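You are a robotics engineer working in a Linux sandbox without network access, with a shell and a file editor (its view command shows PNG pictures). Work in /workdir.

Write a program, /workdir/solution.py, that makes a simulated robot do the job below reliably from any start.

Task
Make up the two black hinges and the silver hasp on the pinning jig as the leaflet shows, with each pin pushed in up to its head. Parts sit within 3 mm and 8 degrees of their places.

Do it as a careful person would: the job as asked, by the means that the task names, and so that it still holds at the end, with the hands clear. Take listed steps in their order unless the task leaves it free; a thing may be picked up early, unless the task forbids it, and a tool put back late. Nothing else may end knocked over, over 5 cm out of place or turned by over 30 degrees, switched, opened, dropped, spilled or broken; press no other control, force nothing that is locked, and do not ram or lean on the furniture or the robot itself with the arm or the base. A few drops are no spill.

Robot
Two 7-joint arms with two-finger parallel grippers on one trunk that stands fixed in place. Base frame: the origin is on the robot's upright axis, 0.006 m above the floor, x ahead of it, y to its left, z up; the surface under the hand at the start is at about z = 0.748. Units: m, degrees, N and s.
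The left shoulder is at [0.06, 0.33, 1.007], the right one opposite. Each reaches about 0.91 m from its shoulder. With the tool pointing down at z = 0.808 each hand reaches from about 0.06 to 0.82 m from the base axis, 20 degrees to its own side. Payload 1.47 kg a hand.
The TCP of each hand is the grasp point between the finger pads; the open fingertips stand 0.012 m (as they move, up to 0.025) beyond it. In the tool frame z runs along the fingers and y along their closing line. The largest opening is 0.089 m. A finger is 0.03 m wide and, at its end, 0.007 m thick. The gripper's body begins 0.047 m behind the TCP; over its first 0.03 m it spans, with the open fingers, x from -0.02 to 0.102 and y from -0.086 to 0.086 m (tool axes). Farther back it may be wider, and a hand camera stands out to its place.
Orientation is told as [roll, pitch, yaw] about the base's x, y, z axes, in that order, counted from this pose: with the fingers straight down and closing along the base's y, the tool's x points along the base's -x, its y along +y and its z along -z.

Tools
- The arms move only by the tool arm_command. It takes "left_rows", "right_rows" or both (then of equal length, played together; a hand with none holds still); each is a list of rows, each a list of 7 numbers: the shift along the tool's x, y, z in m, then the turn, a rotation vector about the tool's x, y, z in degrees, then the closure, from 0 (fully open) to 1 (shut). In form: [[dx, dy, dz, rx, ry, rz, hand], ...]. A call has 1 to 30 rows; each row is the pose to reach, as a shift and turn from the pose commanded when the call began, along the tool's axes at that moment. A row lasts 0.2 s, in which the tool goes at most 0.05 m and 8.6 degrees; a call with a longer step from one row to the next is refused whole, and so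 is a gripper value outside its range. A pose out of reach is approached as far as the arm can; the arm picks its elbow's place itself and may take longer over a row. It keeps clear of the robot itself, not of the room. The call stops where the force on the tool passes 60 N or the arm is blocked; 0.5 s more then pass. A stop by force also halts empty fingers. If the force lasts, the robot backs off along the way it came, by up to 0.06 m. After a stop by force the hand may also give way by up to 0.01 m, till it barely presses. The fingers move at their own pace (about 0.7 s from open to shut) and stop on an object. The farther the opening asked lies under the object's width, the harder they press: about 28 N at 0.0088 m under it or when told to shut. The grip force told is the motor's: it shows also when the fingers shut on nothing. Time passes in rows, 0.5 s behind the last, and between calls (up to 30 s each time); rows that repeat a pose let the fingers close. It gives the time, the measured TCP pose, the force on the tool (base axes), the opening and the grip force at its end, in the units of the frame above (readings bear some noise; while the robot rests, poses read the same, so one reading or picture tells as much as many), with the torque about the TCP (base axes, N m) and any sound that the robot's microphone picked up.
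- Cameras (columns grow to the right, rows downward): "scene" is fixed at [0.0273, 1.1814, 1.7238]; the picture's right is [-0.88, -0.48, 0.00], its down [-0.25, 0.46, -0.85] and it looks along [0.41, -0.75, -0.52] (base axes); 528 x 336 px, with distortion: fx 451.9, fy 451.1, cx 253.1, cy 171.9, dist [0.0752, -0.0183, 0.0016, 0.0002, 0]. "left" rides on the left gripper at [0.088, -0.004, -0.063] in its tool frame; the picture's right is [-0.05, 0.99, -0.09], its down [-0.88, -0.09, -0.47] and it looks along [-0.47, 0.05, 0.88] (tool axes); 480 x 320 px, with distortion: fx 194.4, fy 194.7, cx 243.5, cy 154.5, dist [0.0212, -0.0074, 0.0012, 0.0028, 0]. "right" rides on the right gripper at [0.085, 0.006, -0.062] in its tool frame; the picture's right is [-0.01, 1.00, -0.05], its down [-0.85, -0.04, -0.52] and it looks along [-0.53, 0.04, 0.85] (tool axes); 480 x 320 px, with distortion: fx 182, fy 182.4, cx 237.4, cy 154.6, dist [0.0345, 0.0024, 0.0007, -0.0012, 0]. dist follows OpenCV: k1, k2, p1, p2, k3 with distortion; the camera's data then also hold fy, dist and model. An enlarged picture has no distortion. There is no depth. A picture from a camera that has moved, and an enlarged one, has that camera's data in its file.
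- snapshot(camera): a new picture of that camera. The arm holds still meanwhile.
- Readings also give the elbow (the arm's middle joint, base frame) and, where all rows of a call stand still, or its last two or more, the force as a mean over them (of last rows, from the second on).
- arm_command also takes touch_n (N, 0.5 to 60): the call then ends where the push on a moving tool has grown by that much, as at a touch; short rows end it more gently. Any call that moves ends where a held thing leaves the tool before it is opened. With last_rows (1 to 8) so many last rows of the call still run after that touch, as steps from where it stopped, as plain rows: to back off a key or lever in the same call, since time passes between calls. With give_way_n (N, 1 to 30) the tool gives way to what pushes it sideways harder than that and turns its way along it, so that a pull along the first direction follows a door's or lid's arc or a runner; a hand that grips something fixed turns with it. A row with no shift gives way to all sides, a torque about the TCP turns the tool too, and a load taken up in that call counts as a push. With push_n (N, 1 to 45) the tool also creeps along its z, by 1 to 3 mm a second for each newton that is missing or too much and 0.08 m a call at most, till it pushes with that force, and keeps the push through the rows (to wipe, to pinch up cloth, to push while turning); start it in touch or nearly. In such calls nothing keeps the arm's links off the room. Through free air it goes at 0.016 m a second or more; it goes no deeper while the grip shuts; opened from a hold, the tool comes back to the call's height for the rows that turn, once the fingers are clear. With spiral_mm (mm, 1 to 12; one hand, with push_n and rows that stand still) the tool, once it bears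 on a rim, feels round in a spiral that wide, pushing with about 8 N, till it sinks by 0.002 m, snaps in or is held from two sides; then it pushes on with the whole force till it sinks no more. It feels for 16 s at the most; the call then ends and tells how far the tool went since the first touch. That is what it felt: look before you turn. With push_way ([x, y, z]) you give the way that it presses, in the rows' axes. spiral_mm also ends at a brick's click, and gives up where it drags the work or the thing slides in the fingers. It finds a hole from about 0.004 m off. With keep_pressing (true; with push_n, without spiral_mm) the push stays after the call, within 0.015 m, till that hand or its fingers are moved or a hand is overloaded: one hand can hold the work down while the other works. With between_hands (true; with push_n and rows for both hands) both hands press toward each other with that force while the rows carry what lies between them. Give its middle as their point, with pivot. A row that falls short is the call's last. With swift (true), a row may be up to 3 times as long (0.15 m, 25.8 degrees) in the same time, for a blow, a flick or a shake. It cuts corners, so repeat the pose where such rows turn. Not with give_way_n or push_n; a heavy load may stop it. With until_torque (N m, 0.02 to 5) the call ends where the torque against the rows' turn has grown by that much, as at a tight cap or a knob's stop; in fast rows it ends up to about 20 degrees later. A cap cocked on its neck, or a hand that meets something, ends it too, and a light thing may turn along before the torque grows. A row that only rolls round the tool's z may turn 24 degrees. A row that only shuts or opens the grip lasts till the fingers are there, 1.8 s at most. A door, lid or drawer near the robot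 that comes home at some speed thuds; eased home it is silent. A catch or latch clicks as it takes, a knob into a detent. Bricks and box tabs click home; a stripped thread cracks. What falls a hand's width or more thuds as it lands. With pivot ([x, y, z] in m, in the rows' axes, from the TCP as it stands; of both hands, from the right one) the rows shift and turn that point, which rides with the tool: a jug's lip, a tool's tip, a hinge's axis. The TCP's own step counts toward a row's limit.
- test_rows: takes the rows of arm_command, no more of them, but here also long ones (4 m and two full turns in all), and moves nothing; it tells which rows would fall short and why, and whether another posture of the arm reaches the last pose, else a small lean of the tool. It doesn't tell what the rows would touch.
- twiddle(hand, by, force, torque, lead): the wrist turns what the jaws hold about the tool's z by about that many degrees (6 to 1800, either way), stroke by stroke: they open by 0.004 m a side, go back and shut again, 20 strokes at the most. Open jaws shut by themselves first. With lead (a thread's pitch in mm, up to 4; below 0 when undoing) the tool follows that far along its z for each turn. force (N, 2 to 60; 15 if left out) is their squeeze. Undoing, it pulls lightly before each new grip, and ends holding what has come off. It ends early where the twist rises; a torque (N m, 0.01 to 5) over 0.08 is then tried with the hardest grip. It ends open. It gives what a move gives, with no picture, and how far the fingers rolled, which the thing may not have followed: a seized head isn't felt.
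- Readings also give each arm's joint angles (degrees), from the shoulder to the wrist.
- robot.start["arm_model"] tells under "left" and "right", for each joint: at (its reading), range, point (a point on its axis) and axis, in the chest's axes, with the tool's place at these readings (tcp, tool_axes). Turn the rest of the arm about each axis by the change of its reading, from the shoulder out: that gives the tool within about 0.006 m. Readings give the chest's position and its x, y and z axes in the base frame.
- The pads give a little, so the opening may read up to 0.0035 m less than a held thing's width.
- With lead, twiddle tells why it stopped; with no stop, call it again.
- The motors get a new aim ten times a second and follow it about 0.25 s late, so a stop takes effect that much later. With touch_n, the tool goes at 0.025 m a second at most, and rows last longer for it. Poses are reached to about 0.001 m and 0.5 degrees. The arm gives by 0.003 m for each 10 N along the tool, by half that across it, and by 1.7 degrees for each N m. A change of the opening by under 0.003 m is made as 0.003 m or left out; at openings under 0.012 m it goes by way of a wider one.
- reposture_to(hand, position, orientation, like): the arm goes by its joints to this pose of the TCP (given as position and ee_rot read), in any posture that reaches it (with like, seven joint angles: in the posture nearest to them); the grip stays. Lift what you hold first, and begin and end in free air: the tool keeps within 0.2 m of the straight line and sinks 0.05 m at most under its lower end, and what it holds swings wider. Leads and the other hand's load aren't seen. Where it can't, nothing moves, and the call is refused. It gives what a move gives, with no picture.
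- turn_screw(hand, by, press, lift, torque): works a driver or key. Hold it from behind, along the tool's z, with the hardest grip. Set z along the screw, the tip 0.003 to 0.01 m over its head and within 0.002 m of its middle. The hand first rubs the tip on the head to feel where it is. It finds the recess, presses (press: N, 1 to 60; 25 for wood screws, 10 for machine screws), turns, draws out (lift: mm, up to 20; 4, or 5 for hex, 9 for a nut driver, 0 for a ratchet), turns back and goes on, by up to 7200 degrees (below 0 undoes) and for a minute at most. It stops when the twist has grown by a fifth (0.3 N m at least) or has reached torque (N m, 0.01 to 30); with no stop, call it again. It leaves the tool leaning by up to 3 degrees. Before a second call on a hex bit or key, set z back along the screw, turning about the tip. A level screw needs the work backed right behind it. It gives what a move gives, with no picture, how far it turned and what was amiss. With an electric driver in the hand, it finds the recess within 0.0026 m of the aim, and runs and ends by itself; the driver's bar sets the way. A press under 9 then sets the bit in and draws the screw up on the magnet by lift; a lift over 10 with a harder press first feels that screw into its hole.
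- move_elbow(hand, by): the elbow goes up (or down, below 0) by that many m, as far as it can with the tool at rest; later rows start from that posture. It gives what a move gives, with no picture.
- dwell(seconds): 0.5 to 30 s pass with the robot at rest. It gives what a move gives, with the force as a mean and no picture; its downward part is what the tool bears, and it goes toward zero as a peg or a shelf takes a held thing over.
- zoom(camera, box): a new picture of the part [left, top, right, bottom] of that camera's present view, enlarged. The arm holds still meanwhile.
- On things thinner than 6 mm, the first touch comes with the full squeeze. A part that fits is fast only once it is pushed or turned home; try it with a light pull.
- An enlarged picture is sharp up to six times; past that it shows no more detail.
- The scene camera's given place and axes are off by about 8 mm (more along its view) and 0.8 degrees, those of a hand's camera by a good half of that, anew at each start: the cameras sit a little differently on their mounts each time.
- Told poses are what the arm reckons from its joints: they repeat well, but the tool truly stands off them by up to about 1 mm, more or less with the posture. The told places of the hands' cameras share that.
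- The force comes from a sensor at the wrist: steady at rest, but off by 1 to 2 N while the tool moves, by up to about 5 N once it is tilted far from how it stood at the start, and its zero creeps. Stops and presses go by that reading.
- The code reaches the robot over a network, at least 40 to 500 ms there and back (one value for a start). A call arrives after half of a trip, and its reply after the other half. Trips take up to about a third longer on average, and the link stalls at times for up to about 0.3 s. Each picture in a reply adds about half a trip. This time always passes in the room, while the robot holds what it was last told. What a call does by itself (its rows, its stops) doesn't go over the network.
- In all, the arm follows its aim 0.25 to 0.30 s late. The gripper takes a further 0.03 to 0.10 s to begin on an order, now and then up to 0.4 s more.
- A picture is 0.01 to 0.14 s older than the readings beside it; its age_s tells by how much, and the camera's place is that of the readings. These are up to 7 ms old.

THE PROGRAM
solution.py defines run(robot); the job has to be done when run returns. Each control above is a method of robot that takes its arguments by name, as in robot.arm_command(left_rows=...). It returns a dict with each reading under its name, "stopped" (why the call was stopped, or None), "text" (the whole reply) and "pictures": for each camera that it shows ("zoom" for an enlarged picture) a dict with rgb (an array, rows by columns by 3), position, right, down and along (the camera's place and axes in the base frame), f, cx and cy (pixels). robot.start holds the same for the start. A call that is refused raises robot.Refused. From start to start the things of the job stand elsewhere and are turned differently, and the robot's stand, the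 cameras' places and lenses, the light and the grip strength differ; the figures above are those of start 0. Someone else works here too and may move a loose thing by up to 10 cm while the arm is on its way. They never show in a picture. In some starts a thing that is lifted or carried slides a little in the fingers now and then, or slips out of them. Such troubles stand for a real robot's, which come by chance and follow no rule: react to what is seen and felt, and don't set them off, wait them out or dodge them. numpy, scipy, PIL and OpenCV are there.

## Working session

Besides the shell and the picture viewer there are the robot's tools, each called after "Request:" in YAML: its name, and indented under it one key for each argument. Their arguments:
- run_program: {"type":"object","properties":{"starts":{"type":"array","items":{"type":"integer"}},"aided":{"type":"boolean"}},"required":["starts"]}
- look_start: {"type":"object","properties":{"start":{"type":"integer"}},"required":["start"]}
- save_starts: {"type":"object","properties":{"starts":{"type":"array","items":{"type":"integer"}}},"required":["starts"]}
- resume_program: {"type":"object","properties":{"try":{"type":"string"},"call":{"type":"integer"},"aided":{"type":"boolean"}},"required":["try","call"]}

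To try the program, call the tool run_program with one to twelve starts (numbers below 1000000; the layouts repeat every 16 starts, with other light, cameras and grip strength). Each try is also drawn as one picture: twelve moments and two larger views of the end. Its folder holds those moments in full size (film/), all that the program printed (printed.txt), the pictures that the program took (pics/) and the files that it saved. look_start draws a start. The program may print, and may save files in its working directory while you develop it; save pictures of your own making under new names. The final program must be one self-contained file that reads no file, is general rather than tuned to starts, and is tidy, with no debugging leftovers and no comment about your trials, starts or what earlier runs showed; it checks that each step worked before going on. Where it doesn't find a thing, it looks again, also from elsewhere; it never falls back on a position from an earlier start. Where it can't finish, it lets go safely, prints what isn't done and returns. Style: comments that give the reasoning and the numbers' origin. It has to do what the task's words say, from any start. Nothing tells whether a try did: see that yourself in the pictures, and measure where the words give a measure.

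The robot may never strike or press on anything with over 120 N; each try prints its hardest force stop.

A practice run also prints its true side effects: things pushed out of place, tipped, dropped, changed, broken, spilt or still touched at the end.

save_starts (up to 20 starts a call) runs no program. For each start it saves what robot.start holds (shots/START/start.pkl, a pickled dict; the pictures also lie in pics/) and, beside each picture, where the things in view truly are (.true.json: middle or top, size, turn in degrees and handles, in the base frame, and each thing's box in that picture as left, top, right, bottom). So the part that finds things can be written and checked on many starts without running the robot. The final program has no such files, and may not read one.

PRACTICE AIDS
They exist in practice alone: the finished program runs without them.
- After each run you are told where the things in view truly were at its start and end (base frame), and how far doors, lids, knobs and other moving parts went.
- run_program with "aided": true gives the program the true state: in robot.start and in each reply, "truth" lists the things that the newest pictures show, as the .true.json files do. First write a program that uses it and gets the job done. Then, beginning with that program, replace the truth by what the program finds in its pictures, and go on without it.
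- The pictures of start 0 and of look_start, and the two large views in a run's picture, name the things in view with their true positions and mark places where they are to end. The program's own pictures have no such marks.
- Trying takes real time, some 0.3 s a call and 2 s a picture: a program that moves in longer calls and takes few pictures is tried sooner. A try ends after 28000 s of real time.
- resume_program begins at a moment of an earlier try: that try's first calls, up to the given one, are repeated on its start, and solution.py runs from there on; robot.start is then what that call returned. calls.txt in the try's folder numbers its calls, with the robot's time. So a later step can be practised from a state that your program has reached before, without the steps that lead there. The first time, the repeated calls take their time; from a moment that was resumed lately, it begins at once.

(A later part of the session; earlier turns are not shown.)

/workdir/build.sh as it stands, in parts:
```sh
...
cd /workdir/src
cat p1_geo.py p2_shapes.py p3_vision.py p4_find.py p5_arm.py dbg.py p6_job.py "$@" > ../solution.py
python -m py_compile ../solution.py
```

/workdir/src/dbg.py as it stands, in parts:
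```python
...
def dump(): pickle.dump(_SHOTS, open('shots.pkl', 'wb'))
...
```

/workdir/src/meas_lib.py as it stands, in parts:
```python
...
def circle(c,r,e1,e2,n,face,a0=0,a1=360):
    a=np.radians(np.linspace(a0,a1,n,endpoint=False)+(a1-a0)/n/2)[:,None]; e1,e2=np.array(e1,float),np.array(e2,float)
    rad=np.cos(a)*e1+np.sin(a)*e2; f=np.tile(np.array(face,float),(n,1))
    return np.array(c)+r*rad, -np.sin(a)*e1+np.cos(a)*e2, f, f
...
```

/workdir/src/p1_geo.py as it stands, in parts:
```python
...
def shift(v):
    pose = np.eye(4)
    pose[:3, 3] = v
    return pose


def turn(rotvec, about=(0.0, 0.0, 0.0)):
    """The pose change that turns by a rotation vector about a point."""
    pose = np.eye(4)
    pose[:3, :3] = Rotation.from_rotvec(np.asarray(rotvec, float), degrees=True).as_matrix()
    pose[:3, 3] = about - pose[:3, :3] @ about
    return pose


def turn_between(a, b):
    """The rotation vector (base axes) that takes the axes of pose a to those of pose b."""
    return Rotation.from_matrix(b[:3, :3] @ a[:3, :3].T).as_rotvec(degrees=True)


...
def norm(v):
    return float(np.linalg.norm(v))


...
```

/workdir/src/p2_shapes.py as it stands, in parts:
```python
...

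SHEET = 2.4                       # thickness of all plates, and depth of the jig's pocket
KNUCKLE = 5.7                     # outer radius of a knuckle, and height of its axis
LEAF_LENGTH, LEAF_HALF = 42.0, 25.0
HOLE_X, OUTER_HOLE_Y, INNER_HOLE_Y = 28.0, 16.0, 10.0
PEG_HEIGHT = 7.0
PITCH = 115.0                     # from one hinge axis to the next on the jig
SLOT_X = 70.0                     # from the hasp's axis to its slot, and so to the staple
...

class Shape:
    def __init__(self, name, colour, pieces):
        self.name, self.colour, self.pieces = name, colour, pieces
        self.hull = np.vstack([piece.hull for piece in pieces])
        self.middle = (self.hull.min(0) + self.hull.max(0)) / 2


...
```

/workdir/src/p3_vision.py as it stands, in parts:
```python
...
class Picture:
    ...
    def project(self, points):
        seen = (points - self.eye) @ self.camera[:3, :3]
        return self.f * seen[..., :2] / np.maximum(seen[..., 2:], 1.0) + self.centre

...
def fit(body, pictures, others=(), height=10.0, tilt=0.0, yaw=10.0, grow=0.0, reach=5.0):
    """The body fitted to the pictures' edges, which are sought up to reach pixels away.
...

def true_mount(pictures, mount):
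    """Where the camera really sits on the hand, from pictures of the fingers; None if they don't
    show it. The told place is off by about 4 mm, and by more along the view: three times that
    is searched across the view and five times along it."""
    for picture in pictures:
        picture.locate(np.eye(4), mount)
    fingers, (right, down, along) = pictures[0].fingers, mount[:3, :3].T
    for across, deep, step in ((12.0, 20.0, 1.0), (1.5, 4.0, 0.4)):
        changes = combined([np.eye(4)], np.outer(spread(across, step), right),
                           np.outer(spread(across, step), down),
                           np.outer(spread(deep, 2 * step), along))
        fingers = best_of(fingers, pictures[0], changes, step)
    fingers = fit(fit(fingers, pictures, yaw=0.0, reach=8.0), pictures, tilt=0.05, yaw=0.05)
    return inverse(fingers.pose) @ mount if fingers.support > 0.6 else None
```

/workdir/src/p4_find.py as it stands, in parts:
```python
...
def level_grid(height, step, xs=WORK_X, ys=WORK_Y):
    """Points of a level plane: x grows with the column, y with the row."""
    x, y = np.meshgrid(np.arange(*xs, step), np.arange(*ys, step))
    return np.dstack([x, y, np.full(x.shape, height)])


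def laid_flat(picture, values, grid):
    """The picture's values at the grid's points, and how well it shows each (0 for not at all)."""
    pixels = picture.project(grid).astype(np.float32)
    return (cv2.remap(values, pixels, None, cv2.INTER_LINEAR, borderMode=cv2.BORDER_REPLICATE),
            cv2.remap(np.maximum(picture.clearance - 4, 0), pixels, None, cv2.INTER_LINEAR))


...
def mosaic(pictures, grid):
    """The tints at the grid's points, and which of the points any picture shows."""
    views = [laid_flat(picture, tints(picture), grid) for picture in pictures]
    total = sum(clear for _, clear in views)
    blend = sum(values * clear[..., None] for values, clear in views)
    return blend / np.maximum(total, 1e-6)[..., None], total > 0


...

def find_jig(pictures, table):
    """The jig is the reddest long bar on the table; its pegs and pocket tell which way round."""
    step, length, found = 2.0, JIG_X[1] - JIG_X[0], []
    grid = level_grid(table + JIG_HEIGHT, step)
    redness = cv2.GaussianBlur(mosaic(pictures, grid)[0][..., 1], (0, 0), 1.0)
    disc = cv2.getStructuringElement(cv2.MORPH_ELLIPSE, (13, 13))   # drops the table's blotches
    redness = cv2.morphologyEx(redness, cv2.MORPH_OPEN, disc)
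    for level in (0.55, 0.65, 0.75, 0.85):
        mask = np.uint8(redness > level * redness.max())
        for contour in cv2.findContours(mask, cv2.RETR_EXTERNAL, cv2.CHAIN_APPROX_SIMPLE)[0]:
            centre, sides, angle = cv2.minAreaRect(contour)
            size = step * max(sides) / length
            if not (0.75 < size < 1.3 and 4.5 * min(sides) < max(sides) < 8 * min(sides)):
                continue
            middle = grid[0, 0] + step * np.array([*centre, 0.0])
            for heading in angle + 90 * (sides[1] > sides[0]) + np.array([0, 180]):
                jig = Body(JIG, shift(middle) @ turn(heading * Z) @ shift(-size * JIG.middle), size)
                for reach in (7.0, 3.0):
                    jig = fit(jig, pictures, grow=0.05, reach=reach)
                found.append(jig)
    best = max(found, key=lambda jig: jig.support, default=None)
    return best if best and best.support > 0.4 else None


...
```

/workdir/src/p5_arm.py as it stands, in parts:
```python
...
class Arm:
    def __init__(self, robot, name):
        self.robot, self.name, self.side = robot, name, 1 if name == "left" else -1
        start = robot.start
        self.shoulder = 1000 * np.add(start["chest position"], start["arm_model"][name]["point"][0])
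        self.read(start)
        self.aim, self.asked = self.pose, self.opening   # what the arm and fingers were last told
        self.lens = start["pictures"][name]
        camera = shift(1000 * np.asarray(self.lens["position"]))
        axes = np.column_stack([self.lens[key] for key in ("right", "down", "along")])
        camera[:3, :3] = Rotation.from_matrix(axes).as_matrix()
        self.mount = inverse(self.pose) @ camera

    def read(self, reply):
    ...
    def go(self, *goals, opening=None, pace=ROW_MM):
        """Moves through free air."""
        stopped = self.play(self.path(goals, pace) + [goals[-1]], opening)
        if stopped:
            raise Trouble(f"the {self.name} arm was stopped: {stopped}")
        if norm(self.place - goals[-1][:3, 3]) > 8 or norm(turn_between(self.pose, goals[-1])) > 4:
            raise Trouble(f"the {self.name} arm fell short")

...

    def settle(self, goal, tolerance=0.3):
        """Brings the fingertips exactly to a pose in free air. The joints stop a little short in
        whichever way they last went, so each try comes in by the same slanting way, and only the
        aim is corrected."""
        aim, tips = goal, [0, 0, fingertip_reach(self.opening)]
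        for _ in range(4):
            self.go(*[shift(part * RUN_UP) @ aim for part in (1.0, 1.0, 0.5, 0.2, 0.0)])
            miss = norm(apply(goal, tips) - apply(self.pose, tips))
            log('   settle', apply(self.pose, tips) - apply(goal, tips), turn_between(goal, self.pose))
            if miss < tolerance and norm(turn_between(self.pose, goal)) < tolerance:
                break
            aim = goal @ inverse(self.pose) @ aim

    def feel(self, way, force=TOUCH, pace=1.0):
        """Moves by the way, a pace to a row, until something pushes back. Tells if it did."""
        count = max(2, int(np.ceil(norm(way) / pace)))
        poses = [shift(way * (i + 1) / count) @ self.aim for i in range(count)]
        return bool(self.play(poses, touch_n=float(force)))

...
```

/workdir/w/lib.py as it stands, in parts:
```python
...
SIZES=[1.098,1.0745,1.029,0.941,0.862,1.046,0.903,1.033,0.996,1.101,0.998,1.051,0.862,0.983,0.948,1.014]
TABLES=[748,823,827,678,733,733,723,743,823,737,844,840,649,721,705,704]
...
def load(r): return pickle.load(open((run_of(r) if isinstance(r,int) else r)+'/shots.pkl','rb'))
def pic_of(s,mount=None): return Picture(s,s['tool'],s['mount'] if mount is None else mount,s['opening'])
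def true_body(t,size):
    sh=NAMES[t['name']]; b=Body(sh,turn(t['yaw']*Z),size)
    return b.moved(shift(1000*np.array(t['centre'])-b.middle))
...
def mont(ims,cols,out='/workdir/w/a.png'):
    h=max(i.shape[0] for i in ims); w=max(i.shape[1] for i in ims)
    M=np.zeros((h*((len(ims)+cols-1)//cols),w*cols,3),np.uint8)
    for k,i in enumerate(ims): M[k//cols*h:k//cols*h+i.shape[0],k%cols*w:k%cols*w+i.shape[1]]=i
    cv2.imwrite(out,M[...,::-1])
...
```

```bash
cd /workdir && ls runs/ && ls runs/010_start22 runs/010_start22/film && cat runs/010_start22/log.txt | grep -v settle | cut -c1-200 && cat w/v.py && cat w/lib.py
```

```text
002_start0
003_start0
003_start1
003_start2
003_start3
003_start4
003_start5
003_start6
003_start7
004_start0
005_start1
006_start16
007_start17
007_start18
007_start19
007_start20
007_start21
007_start22
007_start23
007_start24
007_start25
007_start26
007_start27
007_start28
008_start29
008_start30
008_start31
009_start31
010_start22
011_start22
runs/010_start22:
calls.txt
film
film.png
log.txt
pics
printed.txt
shots.pkl
solution.py

runs/010_start22/film:
00_0s.png
01_19s.png
02_42s.png
03_56s.png
04_86s.png
05_103s.png
06_124s.png
07_150s.png
08_177s.png
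09_200s.png
10_233s.png
11_265s.png
[32 37s] jig [719.06 -82.2  749.75] 0.9050306004788125 0.7075645756457565
[34 45s]    at left [720.6  21.5 791.3] [31.1 49.2 -6.4 83.2 -8.2 24.6 26.7] [ 281.9  203.  1159. ]
[35 48s] touch 751.8246561480971 [-0.7 -0.2  0.7] 749.7483087713575
[37 50s]    jig [0.33 2.47 1.95] [-0.28] sup 0.91
[37 50s] size 0.9028475149365156 [721.38 -82.58 751.82] -98.06189845232015
[39 56s]    at right [ 691.2 -183.   792. ] [ 21.2  35.8  -8.3 106.9 -17.1  15.   38.4] [ 262. -260. 1214.]
[40 59s] touch 751.4918463204907 [ 1.6 -0.5  0.2] 749.7483087713575
[42 60s]    jig [-0.25  2.57  1.44] [0.07] sup 0.93
[42 60s] size 0.9020757797147745 [721.47 -82.66 751.49] -97.70664893176878
[42 60s]   part staple [ 508.1 -314.9  737.6] yaw 133.9 tilt 0.0 sup 0.99 | err [-3.9  0.1  2.6] yaw 134.0 tilt 0
[42 60s]   part outer hinge leaf [639.8 227.5 746.1] yaw -146.5 tilt 0.0 sup 0.98 | err [-1.2 -0.5 -1.9] yaw -146.0 tilt 0
[42 60s]   part outer hinge leaf [577.9 186.6 746.6] yaw -146.5 tilt 0.0 sup 0.98 | err [-0.1  1.6 -1.4] yaw -146.0 tilt 0
[42 60s]   part inner hinge leaf [ 578.1 -261.6  746.7] yaw -86.6 tilt 0.0 sup 0.97 | err [-4.9  0.4 -1.3] yaw -87.0 tilt 0
[42 60s]   part inner hinge leaf [ 582.9 -339.4  747.1] yaw -86.7 tilt 0.0 sup 0.97 | err [-4.1  0.6 -0.9] yaw -87.0 tilt 0
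[42 60s]   part hasp strap [ 589.4 -442.4  745.9] yaw -86.5 tilt 0.0 sup 0.91 | err [-3.6  0.6 -2.1] yaw -87.0 tilt 0
[42 60s]   part pin [574.6 -45.  745.4] yaw -57.6 tilt 0.0 sup 0.87 | err [-1.4  0.  -3.6] yaw -58.0 tilt 91
[42 60s]   part pin [594.5 -76.5 745.9] yaw -57.9 tilt 0.0 sup 0.87 | err [-1.5  0.5 -3.1] yaw -58.0 tilt 91
[42 60s]   part outer hasp leaf [702.7 270.2 747.9] yaw -146.3 tilt 0.0 sup 0.83 | err [-2.3  0.2 -0.1] yaw -146.0 tilt 0
[42 60s]   part pin [554.8 -12.9 745.5] yaw -56.5 tilt 0.0 sup 0.70 | err [-2.2  1.1 -3.5] yaw -58.0 tilt 91
[42 60s]   part pin [ 763.9 -302.6  746. ] yaw 170.5 tilt 0.0 sup 0.68
[42 60s]   part pin [803.  504.9 746.9] yaw -17.2 tilt 0.0 sup 0.68
[42 60s]   part pin [ 774.4 -231.4  746. ] yaw 171.3 tilt 0.0 sup 0.59
[42 60s] STEP staple 20.675329064432702 right 25.0
[43 74s]    at right [ 508.3 -313.4  816. ] [-64.9  10.8  64.4 146.1  35.   13.7 -79. ] [ 136.  -380.1 1291. ]
[44 74s]   look staple [ 510.1 -315.4  735. ] yaw -46.2 tilt 0.0 sup 0.89 | err [-1.9 -0.4 -0. ] yaw 134.0 tilt 0
[46 76s]   look staple [ 510.3 -314.8  734.4] yaw -46.2 tilt 0.0 sup 0.89 | err [-1.7  0.2 -0.6] yaw 134.0 tilt 0
[51 86s]    grip miss [-0.13  0.08 -0.35] [0.8 0.8 0. ]
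[52 87s]    gripped 16.400000000000002 16.24430965186161 [1.2 0.9 0.3] 27.8
[54 92s]    at right [ 699.9 -248.7  798.5] [ 14.2  34.4  -7.2 108.5 -14.2  13.9  30.1] [ 263.9 -285.  1219.2]
[55 92s]   held staple [ 699.3 -248.8  776.2] yaw -98.1 tilt 0.8 sup 0.89 | err [-0.7  0.2  0.2] yaw 82.0 tilt 0 slid [ 0.62 -0.06  0.32] [ 0.19  0.78 -0.02]
[55 92s]    jig [ 0.51 -0.22 -0.16] [0.19] sup 0.97
[60 99s]   held staple [ 699.2 -248.6  767.4] yaw -97.6 tilt 0.1 sup 0.91 | err [-0.8  0.4 -0.6] yaw 82.0 tilt 1 slid [-0.02  0.02 -0.05] [-0.1   0.    0.01]
[60 99s]    jig [ 0.28  0.09 -0.32] [0.13] sup 0.96
[65 108s]    seat False [-0.46  0.25 -1.17] [ 1.  -0.4  0. ]
[68 111s]    jig [ 0.22  0.03 -0.06] [0.01] sup 0.96
[68 111s]   placed staple [ 698.9 -247.8  760.2] yaw -98.0 tilt 0.8 sup 0.90 | err [-1.1  0.2  0.2] yaw 82.0 tilt 0 [-0.42  0.13 -1.23] [-0.01  0.85 -0.15]
[68 111s] STEP outer hinge leaf 20.885318494772406 left 25.0
[70 116s]    at left [555.4 189.4 827.9] [ 27.9  13.7 -14.5 130.6  51.1  25.6 -87. ] [ 171.   285.9 1280.2]
[71 116s]   look outer hinge leaf [577.3 184.5 747.6] yaw -146.5 tilt 0.0 sup 0.94 | err [-0.7 -0.5 -0.4] yaw -146.0 tilt 0
[73 118s]   look outer hinge leaf [577.2 184.3 747.5] yaw -146.6 tilt 0.0 sup 0.96 | err [-0.8 -0.7 -0.5] yaw -146.0 tilt 0
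[78 128s]    grip miss [-0.43  0.83  0.38] [-0.5 -0.3  0.6]
[79 129s]    gripped 10.4 10.288062779512353 [-0.4 -0.3  0.8] 28.1
[81 133s]    at left [720.   22.7 801. ] [ 53.4  55.1 -35.9  82.1  35.8  29.6   0.5] [ 241.9  136.  1139.9]
[82 133s]   held outer hinge leaf [737.9  36.8 773.6] yaw -98.1 tilt 0.6 sup 0.90 | err [-1.1 -0.2 -0.4] yaw -98.0 tilt 0 slid [-0.08  0.03 -0.36] [ 0.26  0.33 -0.15]
[82 133s]    jig [-0.26  0.38  0.42] [-0.1] sup 0.95
[87 140s]   held outer hinge leaf [738.8  37.  767.9] yaw -98.2 tilt 0.4 sup 0.92 | err [-1.2  0.  -1.1] yaw -98.0 tilt 1 slid [ 0.01  0.02 -0.12] [0.05 0.29 0.01]
[87 140s]    jig [-0.27 -0.03  0.43] [-0.19] sup 0.94
[92 150s]    seat False [ 0.29  0.66 -0.63] [-0.6  0.   1.1]
[95 153s]    jig [-0.09 -0.03  0.27] [-0.21] sup 0.95
[95 153s]   placed outer hinge leaf [738.5  36.6 756.4] yaw -97.8 tilt 0.5 sup 0.90 | err [-1.5 -0.4 -0.6] yaw -97.0 tilt 0 [-0.22  0.33 -0.58] [-0.23 -0.45  0.32]
[95 153s] STEP inner hinge leaf 19.831617046801213 right 29.999999999999996
[98 161s]    at right [ 575.4 -244.8  828.7] [ 19.9  13.4 -14.9 139.9 -31.2  -3.4  34.5] [ 174.8 -302.8 1280. ]
[99 161s]   look inner hinge leaf [ 580.6 -262.   747.4] yaw -86.5 tilt 0.0 sup 0.99 | err [-2.4 -0.  -0.6] yaw -87.0 tilt 0
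[101 162s]   look inner hinge leaf [ 581.2 -261.7  747.2] yaw -86.6 tilt 0.0 sup 0.97 | err [-1.8  0.3 -0.8] yaw -87.0 tilt 0
[106 171s]    grip miss [-0.01  0.2   0.14] [ 0.8  0.2 -0.6]
[107 173s]    gripped 10.4 10.288062779512353 [ 0.9  0.3 -0.4] 27.6
[109 177s]    at right [735.3  20.2 800.9] [ 37.5  56.2 -10.5  69.6 -19.6  33.4  55.6] [ 282.  -171.9 1127.1]
[110 177s]   held inner hinge leaf [734.1   3.6 774.4] yaw -98.4 tilt 2.4 sup 0.86 | err [-0.9 -0.4 -0.6] yaw -98.0 tilt 0 slid [ 0.44 -0.02  0.48] [-0.18  2.21 -0.23]
[110 177s]    jig [-0.37  0.72 -0.17] [0.07] sup 0.95
[115 184s]   held inner hinge leaf [733.5   4.5 766.9] yaw -97.3 tilt 1.7 sup 0.88 | err [-1.5 -0.5 -1.1] yaw -97.0 tilt 2 slid [-0.2   0.03 -0.82] [-1.29 -0.8   0.21]
[115 184s]    jig [-0.18  0.72 -0.19] [0.07] sup 0.97
[120 194s]    seat False [-0.17  0.17 -0.36] [ 0.7 -0.3  1.3]
[123 197s]    jig [-0.48  0.82  0.28] [0.13] sup 1.00
[123 197s]   placed inner hinge leaf [734.    4.5 757.8] yaw -97.3 tilt 4.5 sup 0.71 | err [-1.   0.5  0.8] yaw -98.0 tilt 0 [ 0.23  0.11 -0.25] [-4.01 -2.03  0.55]
[123 197s] STEP pin 21.67805265605282 right 25.0
[124 200s]    at right [554.5 -56.5 826.5] [ 10.5  19.9  16.3 128.4 -17.4   8.1   9.3] [ 202.  -289.2 1264.9]
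[125 200s]   look pin [574.7 -45.4 748.4] yaw -57.5 tilt 0.0 sup 0.98 | err [-1.3 -0.4 -0.6] yaw -58.0 tilt 91
[127 201s]   look pin [575.2 -45.3 748.6] yaw -57.5 tilt 0.0 sup 0.97 | err [-0.8 -0.3 -0.4] yaw -58.0 tilt 91
[132 210s]    grip miss [ 0.69 -0.46  0.08] [ 1.2  0.3 -0.3]
[133 211s]    gripped 10.8 10.468555108977482 [ 1.   0.4 -0.4] 28.1
[135 216s]    at right [657.   30.3 781.7] [ 40.8  46.9  -8.4  87.  -22.8  30.2  62.5] [ 254.1 -172.8 1169.1]
[136 216s]   pin pin [680.7  27.5 755.4] yaw -97.5 tilt 0.2 sup 0.95 | err [-0.3 -0.5 -0.6] yaw -97.0 tilt 91 [ 0.51 -0.27 -0.  ]
[136 216s]   held pin [680.6  27.5 754.9] yaw -97.4 tilt 2.1 sup 0.94 | err [-0.4 -0.5 -1.1] yaw -97.0 tilt 91 slid [ 0.42 -0.23 -0.51] [0.27 1.96 0.6 ]
[136 216s]    jig [-0.51  0.85 -1.63] [0.18] sup 0.94
[141 223s]   pin pin [680.3  27.7 755.6] yaw -98.2 tilt 0.4 sup 0.94 | err [-0.7 -0.3 -0.4] yaw -98.0 tilt 91 [-0.07 -0.04 -0.  ]
[141 223s]   held pin [680.2  27.8 754.5] yaw -98.1 tilt 1.7 sup 0.96 | err [-0.8 -0.2 -1.5] yaw -98.0 tilt 91 slid [-0.11  0.03 -1.07] [0.27 1.94 0.03]
[141 223s]    jig [-0.7   0.69 -1.52] [0.15] sup 0.94
[146 232s]    push False [ -0.2  -53.14  -0.71] [-0.07  0.5  -0.7 ] 10.8
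[147 233s]    push False [ -0.25 -49.45  -0.6 ] [ 0.34  0.45 -0.8 ] 10.8
[148 234s]    push False [ -0.6  -46.82  -0.37] [ 0.64 -1.02 -0.1 ] 10.8
[149 236s]    push False [ -0.33 -45.27  -0.94] [ 0.78 -2.01 -0.1 ] 10.8
[150 237s]    push False [ -0.56 -42.5   -1.19] [ 1.14 -3.18  0.2 ] 10.8
[151 239s]    push False [ -1.1  -40.28  -2.09] [ 1.41 -4.45 -0.  ] 10.8
[152 240s]    push False [ -0.85 -37.23  -2.2 ] [ 0.79 -4.33 -0.2 ] 10.8
[153 241s]    push False [ -0.9  -34.33  -1.98] [ 0.79 -5.04  0.1 ] 10.8
[154 243s]    push False [ -0.8  -30.17  -1.87] [ 1.37 -4.86  0.2 ] 10.8
[155 244s]    push False [ -1.11 -27.13  -1.88] [ 1.98 -6.39  1.1 ] 10.8
[156 246s]    push False [ -0.92 -25.21  -1.77] [ 1.53 -5.34  0.2 ] 10.8
[157 247s]    push False [ -0.64 -21.48  -1.55] [ 1.7  -5.82  0.5 ] 10.8
[158 248s]    push False [ -0.99 -18.06  -1.22] [ 1.5  -6.56  0.8 ] 10.8
[159 250s]    push False [ -1.12 -16.05  -1.13] [ 1.56 -7.76  1.2 ] 10.8
[160 251s]    push False [ -0.86 -13.28  -1.04] [  4.27 -12.14   4.1 ] 10.8
[161 252s]    push False [ -1.2  -12.71  -1.08] [  5.82 -14.65   4.9 ] 10.8
[162 254s]    push False [ -0.93 -11.71  -0.89] [  5.97 -17.25   6.1 ] 10.8
[163 255s]    push False [-0.71 -9.44 -0.48] [  9.26 -21.35   7.9 ] 10.8
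[164 257s]    push False [-0.32  0.77  0.18] [ 3.84 -9.67  3.7 ] 10.8
[165 258s]    push False [-0.47  0.81  0.14] [  6.31 -16.     5.9 ] 10.8
[166 259s]    push False [-1.02  0.81  0.08] [  8.48 -21.56   8.8 ] 10.8
[167 261s]    push False [-1.46  1.82 -0.51] [  8.99 -25.32   8.3 ] 10.8
from lib import *
import re
# v.py run regex|indices cols scale
r=sys.argv[1]; r=r if '/' in r else sorted(glob.glob(f'/workdir/runs/*_start{r}'))[-1]
S=load(r); SH={s.name:s for s in [*NAMES.values(),JIG]}; ims=[]; k=float(sys.argv[4])
if sys.argv[2]=='list': print(' '.join(f"{i}:{s['tag']}@{s['call']}" for i,s in enumerate(S))); sys.exit()
m=re.fullmatch(r'c(\d+)-(\d+)',sys.argv[2])
for i,s in enumerate(S):
    if (int(m[1])<=s['call']<=int(m[2])) if m else (re.fullmatch(sys.argv[2],s['tag']) or re.fullmatch(sys.argv[2],str(i))):
        p=pic_of(s); im=cv2.resize((255*(p.rgb/255)**0.75).astype(np.uint8),None,fx=k,fy=k,interpolation=cv2.INTER_CUBIC); txt=f"{i} {s['tag']} c{s['call']} {s['hand'][0]}"
        for j,(name,pose,size,sup,oth,cam) in enumerate({f[0]:f for f in s['fits']}.values()):
            if name not in SH or len(sys.argv)>5: continue
            p.camera=cam; b=Body(SH[name],pose,size); _,px,nr=visible_edges(b,p,[Body(SH[o[0]],o[1],o[2]) for o in oth if o[0] in SH]); txt+=' %.2f'%sup
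            if not len(px): continue
            ps=p.pixel_size(b.middle); mm,w=nearest_edges(p,b.shape.colour,px,nr,max(1.5,.5/ps))
            for q,g in zip(px,(np.abs(mm)<max(.9,.25/ps))&(w>0.3)): cv2.circle(im,tuple(np.round(((q+.5)*k-.5)*16).astype(int)),10,[(0,255,255),(255,255,0),(255,0,255)][j%3] if g else (255,0,0),-1,cv2.LINE_AA,4)
        cv2.putText(im,txt,(4,14),0,0.45,(255,255,0)); ims.append(im)
mont(ims,int(sys.argv[3]))
import os,pickle,glob,sys,time
os.environ['OMP_NUM_THREADS']='1'; os.environ['OPENBLAS_NUM_THREADS']='1'
for _f in ('p1_geo','p2_shapes','p3_vision','p4_find','p5_arm'):
    if os.path.exists(f'/workdir/src/{_f}.py'): exec(compile(open(f'/workdir/src/{_f}.py').read(),f'/workdir/src/{_f}.py','exec'))
cv2.setNumThreads(1)
np.set_printoptions(suppress=True,linewidth=200,precision=2)
SIZES=[1.098,1.0745,1.029,0.941,0.862,1.046,0.903,1.033,0.996,1.101,0.998,1.051,0.862,0.983,0.948,1.014]
TABLES=[748,823,827,678,733,733,723,743,823,737,844,840,649,721,705,704]
NAMES={'outer hinge leaf':OUTER,'inner hinge leaf':INNER,'outer hasp leaf':HASP,'slotted hasp strap':STRAP,'trunk staple':STAPLE,'long hinge pin':PIN}
def run_of(n): return sorted(glob.glob(f'/workdir/runs/00[678]_start{n}'))[-1]
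def load(r): return pickle.load(open((run_of(r) if isinstance(r,int) else r)+'/shots.pkl','rb'))
def pic_of(s,mount=None): return Picture(s,s['tool'],s['mount'] if mount is None else mount,s['opening'])
def true_body(t,size):
    sh=NAMES[t['name']]; b=Body(sh,turn(t['yaw']*Z),size)
    return b.moved(shift(1000*np.array(t['centre'])-b.middle))
def draw(pic,bodies,scale=2,others=(),text=None,gamma=0.7):
    im=cv2.resize((255*(pic.rgb/255)**gamma).astype(np.uint8),None,fx=scale,fy=scale,interpolation=cv2.INTER_CUBIC)
    for k,b in enumerate(bodies):
        _,px,_=visible_edges(b,pic,others)
        for p in px: cv2.circle(im,tuple(np.round(((p+0.5)*scale-0.5)*16).astype(int)),12,[(255,0,0),(0,255,255),(255,255,0),(255,0,255)][k%4],-1,cv2.LINE_AA,4)
    if text: cv2.putText(im,text,(4,16),0,0.5,(255,255,0))
    return im
def mont(ims,cols,out='/workdir/w/a.png'):
    h=max(i.shape[0] for i in ims); w=max(i.shape[1] for i in ims)
    M=np.zeros((h*((len(ims)+cols-1)//cols),w*cols,3),np.uint8)
    for k,i in enumerate(ims): M[k//cols*h:k//cols*h+i.shape[0],k%cols*w:k%cols*w+i.shape[1]]=i
    cv2.imwrite(out,M[...,::-1])
def crop(pic,bodies,size=400,margin=1.15,others=(),text=None,gamma=0.8,wide=1.0):
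    px=pic.project(bodies[0].corners); c=(px.min(0)+px.max(0))/2; k=size/(np.ptp(px,axis=0)/[wide,1]).max()/margin
    A=np.array([[k,0,size*wide/2-c[0]*k],[0,k,size/2-c[1]*k]])
    im=cv2.warpAffine((255*(pic.rgb/255)**gamma).astype(np.uint8),A,(int(size*wide),size),flags=cv2.INTER_CUBIC)
    for j,b in enumerate(bodies):
        _,px,nr=visible_edges(b,pic,others)
        if not len(px): continue
        m,w=nearest_edges(pic,b.shape.colour,px,nr,1.5)
        for p,g in zip(px,(np.abs(m)<0.9)&(w>0.3)): cv2.circle(im,tuple(np.round((A@[*p,1])*16).astype(int)),14,[(0,255,255),(255,255,0),(255,0,255)][j%3] if g else (255,0,0),-1,cv2.LINE_AA,4)
    if text: cv2.putText(im,text,(4,16),0,0.5,(255,255,0))
    return im
```

View /workdir/start0/pics/000_scene.png

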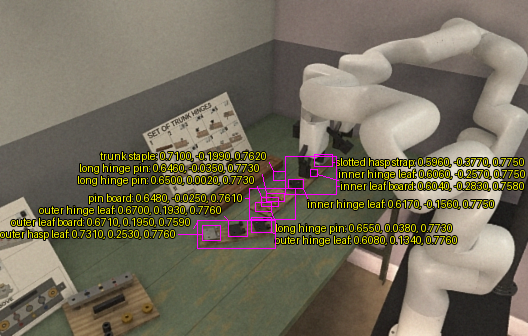

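```bash
cd /workdir/w && python v.py /workdir/runs/010_start22 list && python v.py /workdir/runs/010_start22 'c110-175' 3 1 && cat ../runs/010_start22/printed.txt | head -30
```

```text
Traceback (most recent call last):
  File "/workdir/w/v.py", line 5, in <module>
    S=load(r); SH={s.name:s for s in [*NAMES.values(),JIG]}; ims=[]; k=float(sys.argv[4])
                                                                             ~~~~~~~~^^^
IndexError: list index out of range
```

View /workdir/w/a.png

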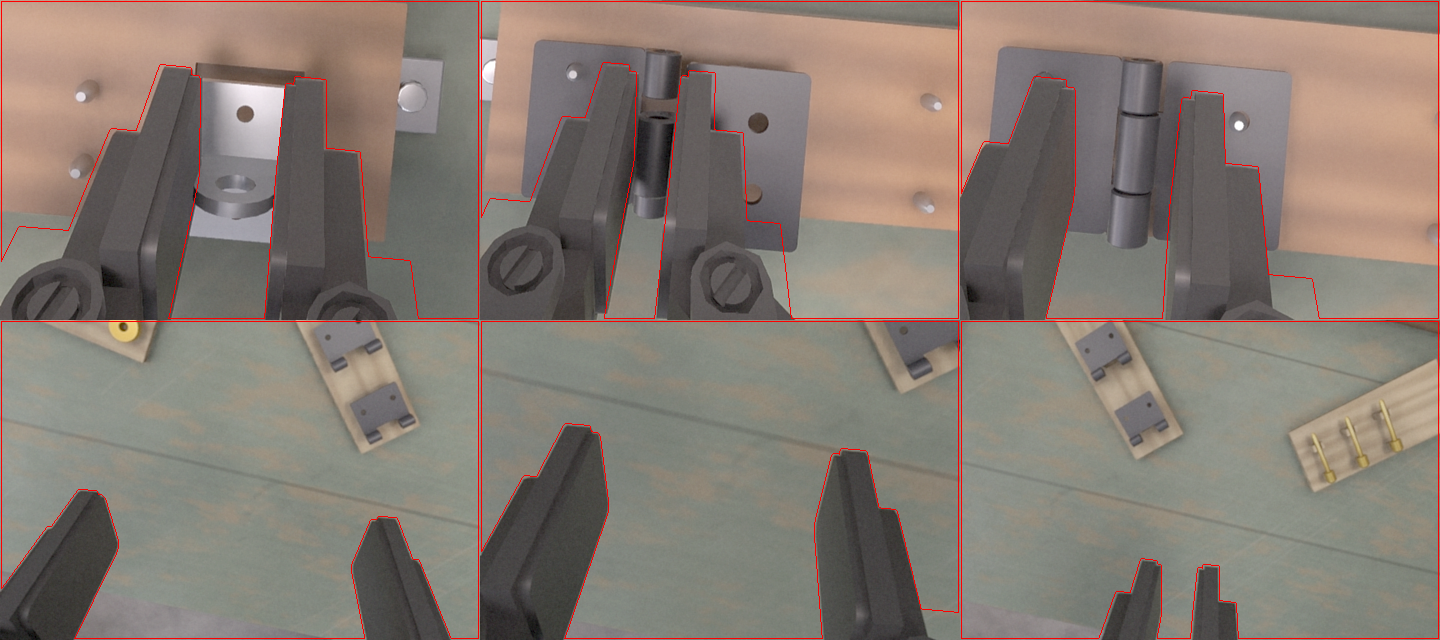

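```bash
cd /workdir/w && cat > t20.py <<'EOF'
from lib import *
L={}
for n in range(16,32):
    try: S=load(n)
    except Exception as e:
        S=load('/workdir/runs/009_start31')
    T={}
    for s in S:
        for t in s.get('truth') or []:
            c=1000*np.array(t.get('centre',t.get('top',[0,0,0])))
            if not any(k[0]==t['name'] and norm(np.array(k[1])-c)<15 for k in T): T[(t['name'],tuple(c))]=t
    L[n-16]=list(T.values())
import json,pickle
for n in range(16):
    for f in glob.glob(f'/workdir/shots/{n}/pics/*.true.json'):
        J=json.load(open(f)); J=J if isinstance(J,list) else J.get('things',J)
        for t in J:
            c=1000*np.array(t.get('centre',t.get('top',[0,0,0])))
            if not any(u['name']==t['name'] and norm((1000*np.array(u.get('centre',u.get('top',[0,0,0])))-c)[:2])<15 for u in L[n]): 
                print(n,'extra',t['name'],c); L[n].append(t)
pickle.dump(L,open('layouts.pkl','wb'))
ab={'outer hinge leaf':'O','inner hinge leaf':'I','outer hasp leaf':'H','slotted hasp strap':'S','trunk staple':'T','long hinge pin':'P'}
for n in range(16):
    s=f'{n}: '
    for t in L[n]:
        if 'jig' in t['name']: s+=f"JIG{tuple(int(1000*v) for v in t['centre'][:2])}y{t['yaw']:.0f} "
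    for k in ab:
        for t in L[n]:
            if t['name']==k: s+=f"{ab[k]}({1000*t['centre'][0]:.0f},{1000*t['centre'][1]:.0f},{t['yaw']:.0f}) "
    print(s)
print(set(t['name'] for n in L for t in L[n]))
EOF
python t20.py 2>&1 | grep -v extra | cut -c1-330
```

```text
0: O(670,193,-136) O(608,134,-136) I(617,-156,-155) I(606,-257,-95) H(731,253,-136) S(596,-377,-95) T(710,-199,-113) P(655,38,-97) P(650,2,-97) P(646,-35,-97) 
1: O(568,228,-111) O(546,139,159) I(509,-164,-74) I(534,-252,-74) H(599,312,-111) S(567,-369,-74) T(666,-265,-16) P(647,86,-110) P(632,46,-110) P(618,5,-110) 
2: O(562,-491,-111) O(529,-578,-111) I(667,150,-88) I(670,66,-88) H(595,-405,-111) S(673,-46,-88) T(673,-563,-71) P(623,-149,-89) P(624,-192,-89) P(625,-234,-89) 
3: O(751,209,-102) O(734,128,-102) I(650,-156,103) I(634,-87,103) H(768,291,-102) S(613,6,103) T(525,47,-61) P(550,-343,100) P(544,-309,100) P(538,-274,100) 
4: O(558,119,-89) O(560,43,-89) I(600,-251,-107) I(577,-326,-107) H(557,194,-89) S(548,-425,-107) T(688,8,36) P(598,-49,-114) P(584,-81,-114) P(570,-113,-114) 
5: O(595,101,-117) O(555,20,-117) I(664,-347,-77) I(683,-431,-77) H(629,170,86) S(709,-544,-77) T(718,104,143) P(649,-75,-78) P(658,-115,-78) P(667,-156,-78) 
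6: O(641,228,-146) O(578,185,-146) I(583,-262,-87) I(587,-340,-87) H(705,270,-146) S(593,-443,-87) T(512,-315,134) P(557,-14,-58) P(576,-45,-58) P(596,-77,-58) 
7: O(599,161,-101) O(582,71,-101) I(674,-295,-66) I(713,-380,-66) H(616,251,-101) S(765,-493,-66) T(458,96,-154) P(576,-69,-97) P(571,-106,-97) P(567,-144,-97) 
8: O(544,-20,-77) O(565,-108,-77) I(616,-278,-65) I(651,-352,-65) H(524,68,-77) S(698,-451,-65) T(696,-173,84) P(708,322,-97) P(703,280,-97) P(698,239,-97) 
9: O(722,-293,-102) O(702,-384,-102) I(648,450,-101) I(631,358,-101) H(741,-203,-102) S(607,235,-101) T(661,-80,-148) P(683,70,-104) P(673,30,-104) P(663,-9,-104) 
10: O(616,-227,-81) O(631,-321,-81) I(626,460,-125) I(574,388,-125) H(601,-134,-81) S(506,293,-125) T(470,52,75) P(595,125,-76) P(604,87,-76) P(613,49,-76) 
11: O(633,-465,-93) O(628,-559,-93) I(579,213,-83) I(591,125,-83) H(637,-372,-93) S(606,8,-83) T(487,-379,-102) T(422,-425,-120) P(464,-107,-43) P(496,-136,-43) P(528,-166,-43) 
12: O(555,-103,-139) O(498,-152,-139) I(572,-348,-123) I(528,-417,-123) H(611,-54,-139) S(469,-509,-123) T(417,-108,141) P(601,176,-116) P(585,142,-116) P(569,109,-116) 
13: O(649,266,-95) O(642,190,-95) I(712,-237,-94) I(707,-308,-94) H(656,343,-95) S(702,-402,-94) T(763,242,166) P(682,25,-110) P(669,-11,-110) P(656,-47,-110) 
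14: O(617,162,85) O(624,235,85) I(568,-86,-36) I(629,-130,-36) H(610,89,85) S(709,-187,-36) T(585,11,-13) P(650,358,113) P(637,388,113) P(625,418,113) 
15: O(480,-160,76) O(500,-79,76) I(582,182,92) I(580,262,92) H(455,-250,-26) S(576,369,92) T(650,-233,177) P(615,46,-99) P(609,9,-99) P(603,-27,-99) 
{'outer hasp leaf', 'large thumb nut', 'guide plate', 'spacer sleeve', 'pin board', 'back stop', 'inner hinge leaf', 'long hinge pin', 'outer hinge leaf', 'inner leaf board', 'outer leaf board', 'plate board', 'leaflet', 'slotted hasp strap', 'trunk staple'}
```

```bash
cd /workdir/w && cat > t21.py <<'EOF'
from lib import *
L=pickle.load(open('layouts.pkl','rb'))
for n in (0,3,9,12):
    for t in L[n]:
        if t['name'] in('leaflet','pin board','back stop','plate board','inner leaf board'): print(n,{k:v for k,v in t.items() if k not in('box','boxes','pictures')})
ims=[]
for n in (17,19,30,25):
    S=load(n); k=0
    for s in S:
        if s['tag']!='part': continue
        p=pic_of(s)
        for t in s['truth']:
            if t['name']=='long hinge pin':
                b=true_body(t,SIZES[n-16]); px=p.project(b.middle)
                if norm(px-p.limit/2)<70 and k<2:
                    im=cv2.resize((255*(p.rgb/255)**.8).astype(np.uint8),None,fx=1,fy=1); ims.append(im); k+=1; break
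mont(ims[:6],3)
EOF
python t21.py | cut -c1-220
```

```text
0 {'name': 'inner leaf board', 'centre': [0.604, -0.283, 0.758], 'size': [0.306, 0.068, 0.021], 'yaw': -95.0, 'tilt': 0, 'foot_top_z': [0.748, 0.769]}
0 {'name': 'pin board', 'centre': [0.648, -0.025, 0.761], 'size': [0.165, 0.092, 0.026], 'yaw': -97.0, 'tilt': 0, 'foot_top_z': [0.748, 0.773]}
0 {'name': 'leaflet', 'centre': [0.974, -0.052, 0.886], 'size': [0.465, 0.192, 0.277], 'yaw': -95.0, 'tilt': 0, 'foot_top_z': [0.748, 1.025]}
0 {'name': 'back stop', 'centre': [0.799, 0.636, 0.774], 'size': [0.082, 0.012, 0.028], 'yaw': -116.0, 'tilt': 0, 'foot_top_z': [0.76, 0.788]}
3 {'name': 'pin board', 'centre': [0.538, -0.283, 0.69], 'size': [0.158, 0.077, 0.025], 'yaw': 100.0, 'tilt': 0, 'foot_top_z': [0.678, 0.702]}
3 {'name': 'back stop', 'centre': [0.786, 0.496, 0.701], 'size': [0.074, 0.011, 0.025], 'yaw': -115.0, 'tilt': 0, 'foot_top_z': [0.689, 0.714]}
3 {'name': 'inner leaf board', 'centre': [0.63, -0.066, 0.688], 'size': [0.242, 0.06, 0.021], 'yaw': 103.0, 'tilt': 0, 'foot_top_z': [0.678, 0.699]}
3 {'name': 'leaflet', 'centre': [0.976, -0.049, 0.799], 'size': [0.377, 0.186, 0.243], 'yaw': -91.0, 'tilt': 0, 'foot_top_z': [0.678, 0.92]}
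3 {'name': 'plate board', 'centre': [0.786, 0.496, 0.688], 'size': [0.184, 0.166, 0.02], 'yaw': -115.0, 'tilt': 0, 'foot_top_z': [0.678, 0.698]}
9 {'name': 'inner leaf board', 'centre': [0.626, 0.331, 0.75], 'size': [0.318, 0.065, 0.025], 'yaw': -101.0, 'tilt': 0, 'foot_top_z': [0.737, 0.762]}
9 {'name': 'pin board', 'centre': [0.667, 0.001, 0.753], 'size': [0.182, 0.092, 0.031], 'yaw': -104.0, 'tilt': 0, 'foot_top_z': [0.737, 0.768]}
9 {'name': 'leaflet', 'centre': [0.975, 0.003, 0.878], 'size': [0.424, 0.192, 0.281], 'yaw': -81.0, 'tilt': 0, 'foot_top_z': [0.737, 1.018]}
9 {'name': 'back stop', 'centre': [0.592, 0.674, 0.765], 'size': [0.086, 0.013, 0.029], 'yaw': -63.0, 'tilt': 0, 'foot_top_z': [0.75, 0.779]}
9 {'name': 'plate board', 'centre': [0.592, 0.674, 0.749], 'size': [0.214, 0.193, 0.024], 'yaw': -63.0, 'tilt': 0, 'foot_top_z': [0.737, 0.761]}
12 {'name': 'inner leaf board', 'centre': [0.515, -0.437, 0.659], 'size': [0.277, 0.057, 0.021], 'yaw': -123.0, 'tilt': 0, 'foot_top_z': [0.649, 0.67]}
12 {'name': 'back stop', 'centre': [0.709, 0.426, 0.673], 'size': [0.074, 0.011, 0.025], 'yaw': -118.0, 'tilt': 0, 'foot_top_z': [0.66, 0.685]}
12 {'name': 'plate board', 'centre': [0.709, 0.426, 0.659], 'size': [0.184, 0.166, 0.02], 'yaw': -118.0, 'tilt': 0, 'foot_top_z': [0.649, 0.669]}
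12 {'name': 'pin board', 'centre': [0.574, 0.117, 0.662], 'size': [0.167, 0.073, 0.026], 'yaw': -116.0, 'tilt': 0, 'foot_top_z': [0.649, 0.675]}
12 {'name': 'leaflet', 'centre': [0.852, -0.228, 0.776], 'size': [0.366, 0.174, 0.254], 'yaw': -99.0, 'tilt': 0, 'foot_top_z': [0.649, 0.903]}
```

View /workdir/w/a.png

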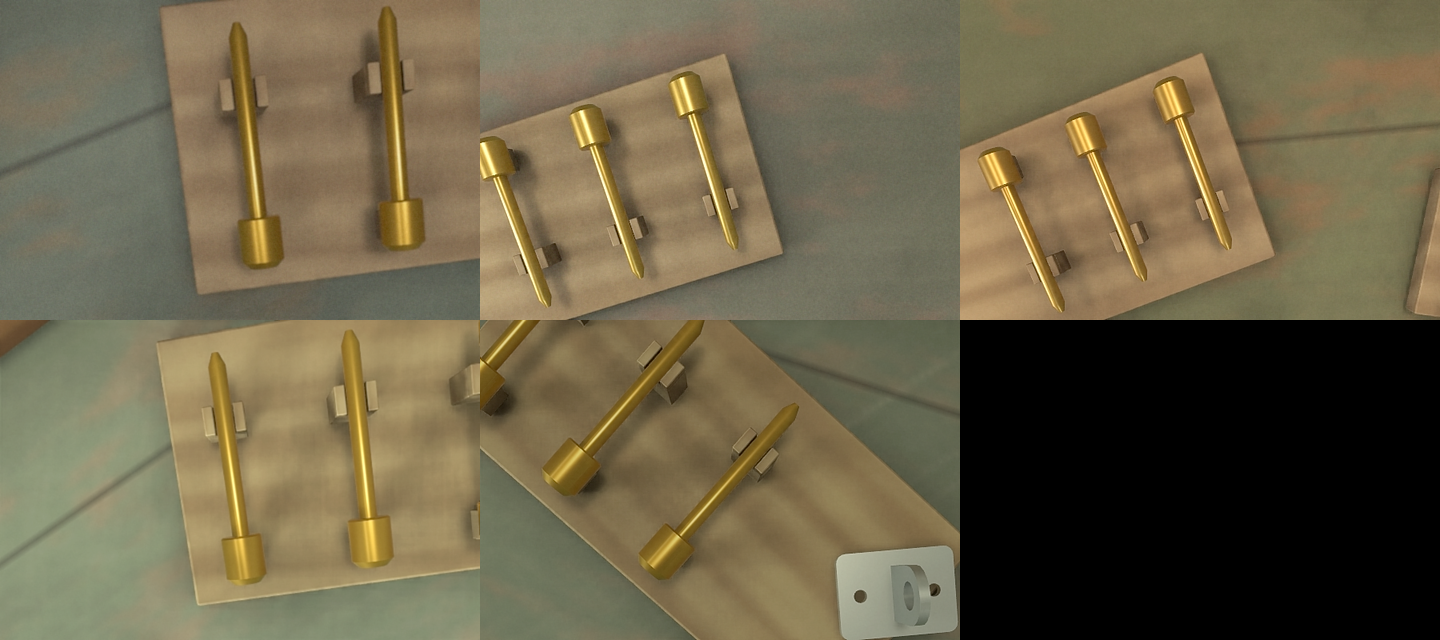

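```bash
cd /workdir/src
python - <<'EOF'
import re
s=open('p5_arm.py').read()
a=s.index('    def settle'); b=s.index('    def feel')
s=s[:a]+'''    def settle(self, goal):
        """Goes to a pose as exactly as the arm can, which is to about half a millimetre. After a
        stop, the pose that the rows count from isn't known that well: a larger miss lies there."""
        for _ in range(4):
            self.go(goal, pace=10.0)
            miss, twist = self.place - goal[:3, 3], turn_between(goal, self.pose)
            if norm(miss) < 0.65 and norm(twist) < 0.35:
                break
            self.aim = shift(0.6 * miss) @ turn(0.6 * twist, goal[:3, 3]) @ goal

'''+s[b:]
s=re.sub(r"RUN_UP = .*\n","",s)
s=s.replace('''        self.lens = start["pictures"][name]
''','''        self.load = None                                 # the body held, in the tool's frame
        self.lens = start["pictures"][name]
''')
open('p5_arm.py','w').write(s)

s=open('p2_shapes.py').read()
s=s.replace('''SHEET = 2.4                       # thickness of all plates, and depth of the jig's pocket
''','''SHEET = 2.4                       # thickness of all plates
''').replace("PEG_HEIGHT = 7.0\n","PEG_HEIGHT, POCKET_DEPTH = 7.0, 4.0\n")
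s=s.replace('''class Shape:
''','''class Shifted:
    """A piece of a part, as a piece of the jig that the part lies on."""

    def __init__(self, piece, offset, dark):
        self.piece, self.offset, self.dark = piece, np.array(offset), dark
        self.hull, self.hides = piece.hull + offset, piece.hides

    def edges(self, eye, blur, dark):
        points, tangents = self.piece.edges(eye - self.offset, blur, self.dark)
        return points + self.offset, tangents


class Shape:
''')
open('p2_shapes.py','w').write(s)

s=open('p3_vision.py').read()
s=s.replace('''def true_mount(''','''def refit(body, pictures, others=()):
    """The body fitted to the pictures. One picture tells height and tilt only to about a
    millimetre and three degrees, so they are changed only where that fits clearly better."""
    kept = fit(body, pictures, others, height=0.2)
    free = fit(fit(body, pictures, others, tilt=8.0, reach=12.0), pictures, others, tilt=8.0)
    return free if free.support > kept.support + 0.1 else kept


def true_mount(''')
open('p3_vision.py','w').write(s)

s=open('p4_find.py').read()
s=s.replace('''def find_jig(''','''def bare_spots(pictures, table, radius):
    """Points of the table between the arms with nothing near them, barest first. Boards are
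    brighter than the table and redder; its own blotches are too, but they are small."""
    step = 4.0
    grid = level_grid(table, step, (300.0, 700.0), (-300.0, 300.0))
    colours, shown = mosaic(pictures, grid)
    odd = np.where(shown, np.linalg.norm(cv2.GaussianBlur(colours, (0, 0), 2.5), axis=2), 9.0)
    disc = cv2.getStructuringElement(cv2.MORPH_ELLIPSE, (2 * int(radius / step) + 1,) * 2)
    odd = cv2.dilate(odd, disc, borderValue=9.0)[::8, ::8].ravel()
    order = np.argsort(odd)
    return grid[::8, ::8].reshape(-1, 3)[order[odd[order] < odd.min() + 0.12]]


def find_jig(''')
open('p4_find.py','w').write(s)
EOF
cd ../w && cat t9.py | head -20 && cat > t22.py <<'EOF'
from lib import *
ims=[]
for n in range(17,32):
    try: S=load(n)
    except Exception: S=load('/workdir/runs/009_start31')
    P=[pic_of(s) for s in S if s['tag']=='survey']
    if len(P)<8: S=load('/workdir/runs/009_start31'); P=[pic_of(s) for s in S if s['tag']=='survey']
    t=TABLES[n-16]; g=level_grid(t,2.5,(200,800),(-350,350))
    v=[laid_flat(p,p.rgb,g) for p in P]; im=sum(a*c[...,None] for a,c in v)/np.maximum(sum(c for a,c in v),1e-6)[...,None]
    im=np.ascontiguousarray(im.astype(np.uint8))
    for q in bare_spots(P,t,65): cv2.circle(im,(int((q[0]-200)/2.5),int((q[1]+350)/2.5)),2,(255,0,0),-1)
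    ims.append(np.ascontiguousarray(im[::-1]))
mont(ims,5)
EOF
python t22.py
```

```text
from lib import *
F=pickle.load(open('fmounts.pkl','rb')); J=pickle.load(open('jigs.pkl','rb'))
for n in range(int(sys.argv[1]),31,2):
    S=load(n); size=J[n][1]; table=J[n][0][2,3]-32*size; t0=time.time()
    T={}
    for s in S[:11]:
        for t in s['truth']:
            if t['name'] in NAMES: T[t['name'],tuple(t['centre'])]=true_body(t,SIZES[n%16])
    K=find_parts([pic_of(s,F[n,s['hand']]) for s in S if s['tag']=='survey'],NAMES.values(),size,table)
    line=''
    for b in K:
        t=min(T.values(),key=lambda t:norm(t.middle-b.middle)); dy=abs(wrap(bearing(b.pose[:3,0])-bearing(t.pose[:3,0])))
        ok=t.shape is b.shape and norm(b.middle-t.middle)<14 and (dy<8 or b.shape is STAPLE and dy>172)
        line+=' %s%.2f%s'%(b.shape.name[0],b.support,'(%.0f)'%norm(b.middle-t.middle) if ok else 'FALSE')
    print(n,len(T),line,'%.0f s'%(time.time()-t0))Traceback (most recent call last):
  File "/workdir/w/t22.py", line 11, in <module>
    for q in bare_spots(P,t,65): cv2.circle(im,(int((q[0]-200)/2.5),int((q[1]+350)/2.5)),2,(255,0,0),-1)
             ~~~~~~~~~~^^^^^^^^
  File "/workdir/src/p4_find.py", line 67, in bare_spots
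    odd = np.where(shown, np.linalg.norm(cv2.GaussianBlur(colours, (0, 0), 2.5), axis=2), 9.0)
                          ~~~~~~~~~~~~~~^^^^^^^^^^^^^^^^^^^^^^^^^^^^^^^^^^^^^^^^^^^^^^^^
    return sqrt(add.reduce(s, axis=axis, keepdims=keepdims))
                ~~~~~~~~~~^^^^^^^^^^^^^^^^^^^^^^^^^^^^^^^^^
numpy.exceptions.AxisError: axis 2 is out of bounds for array of dimension 2
```

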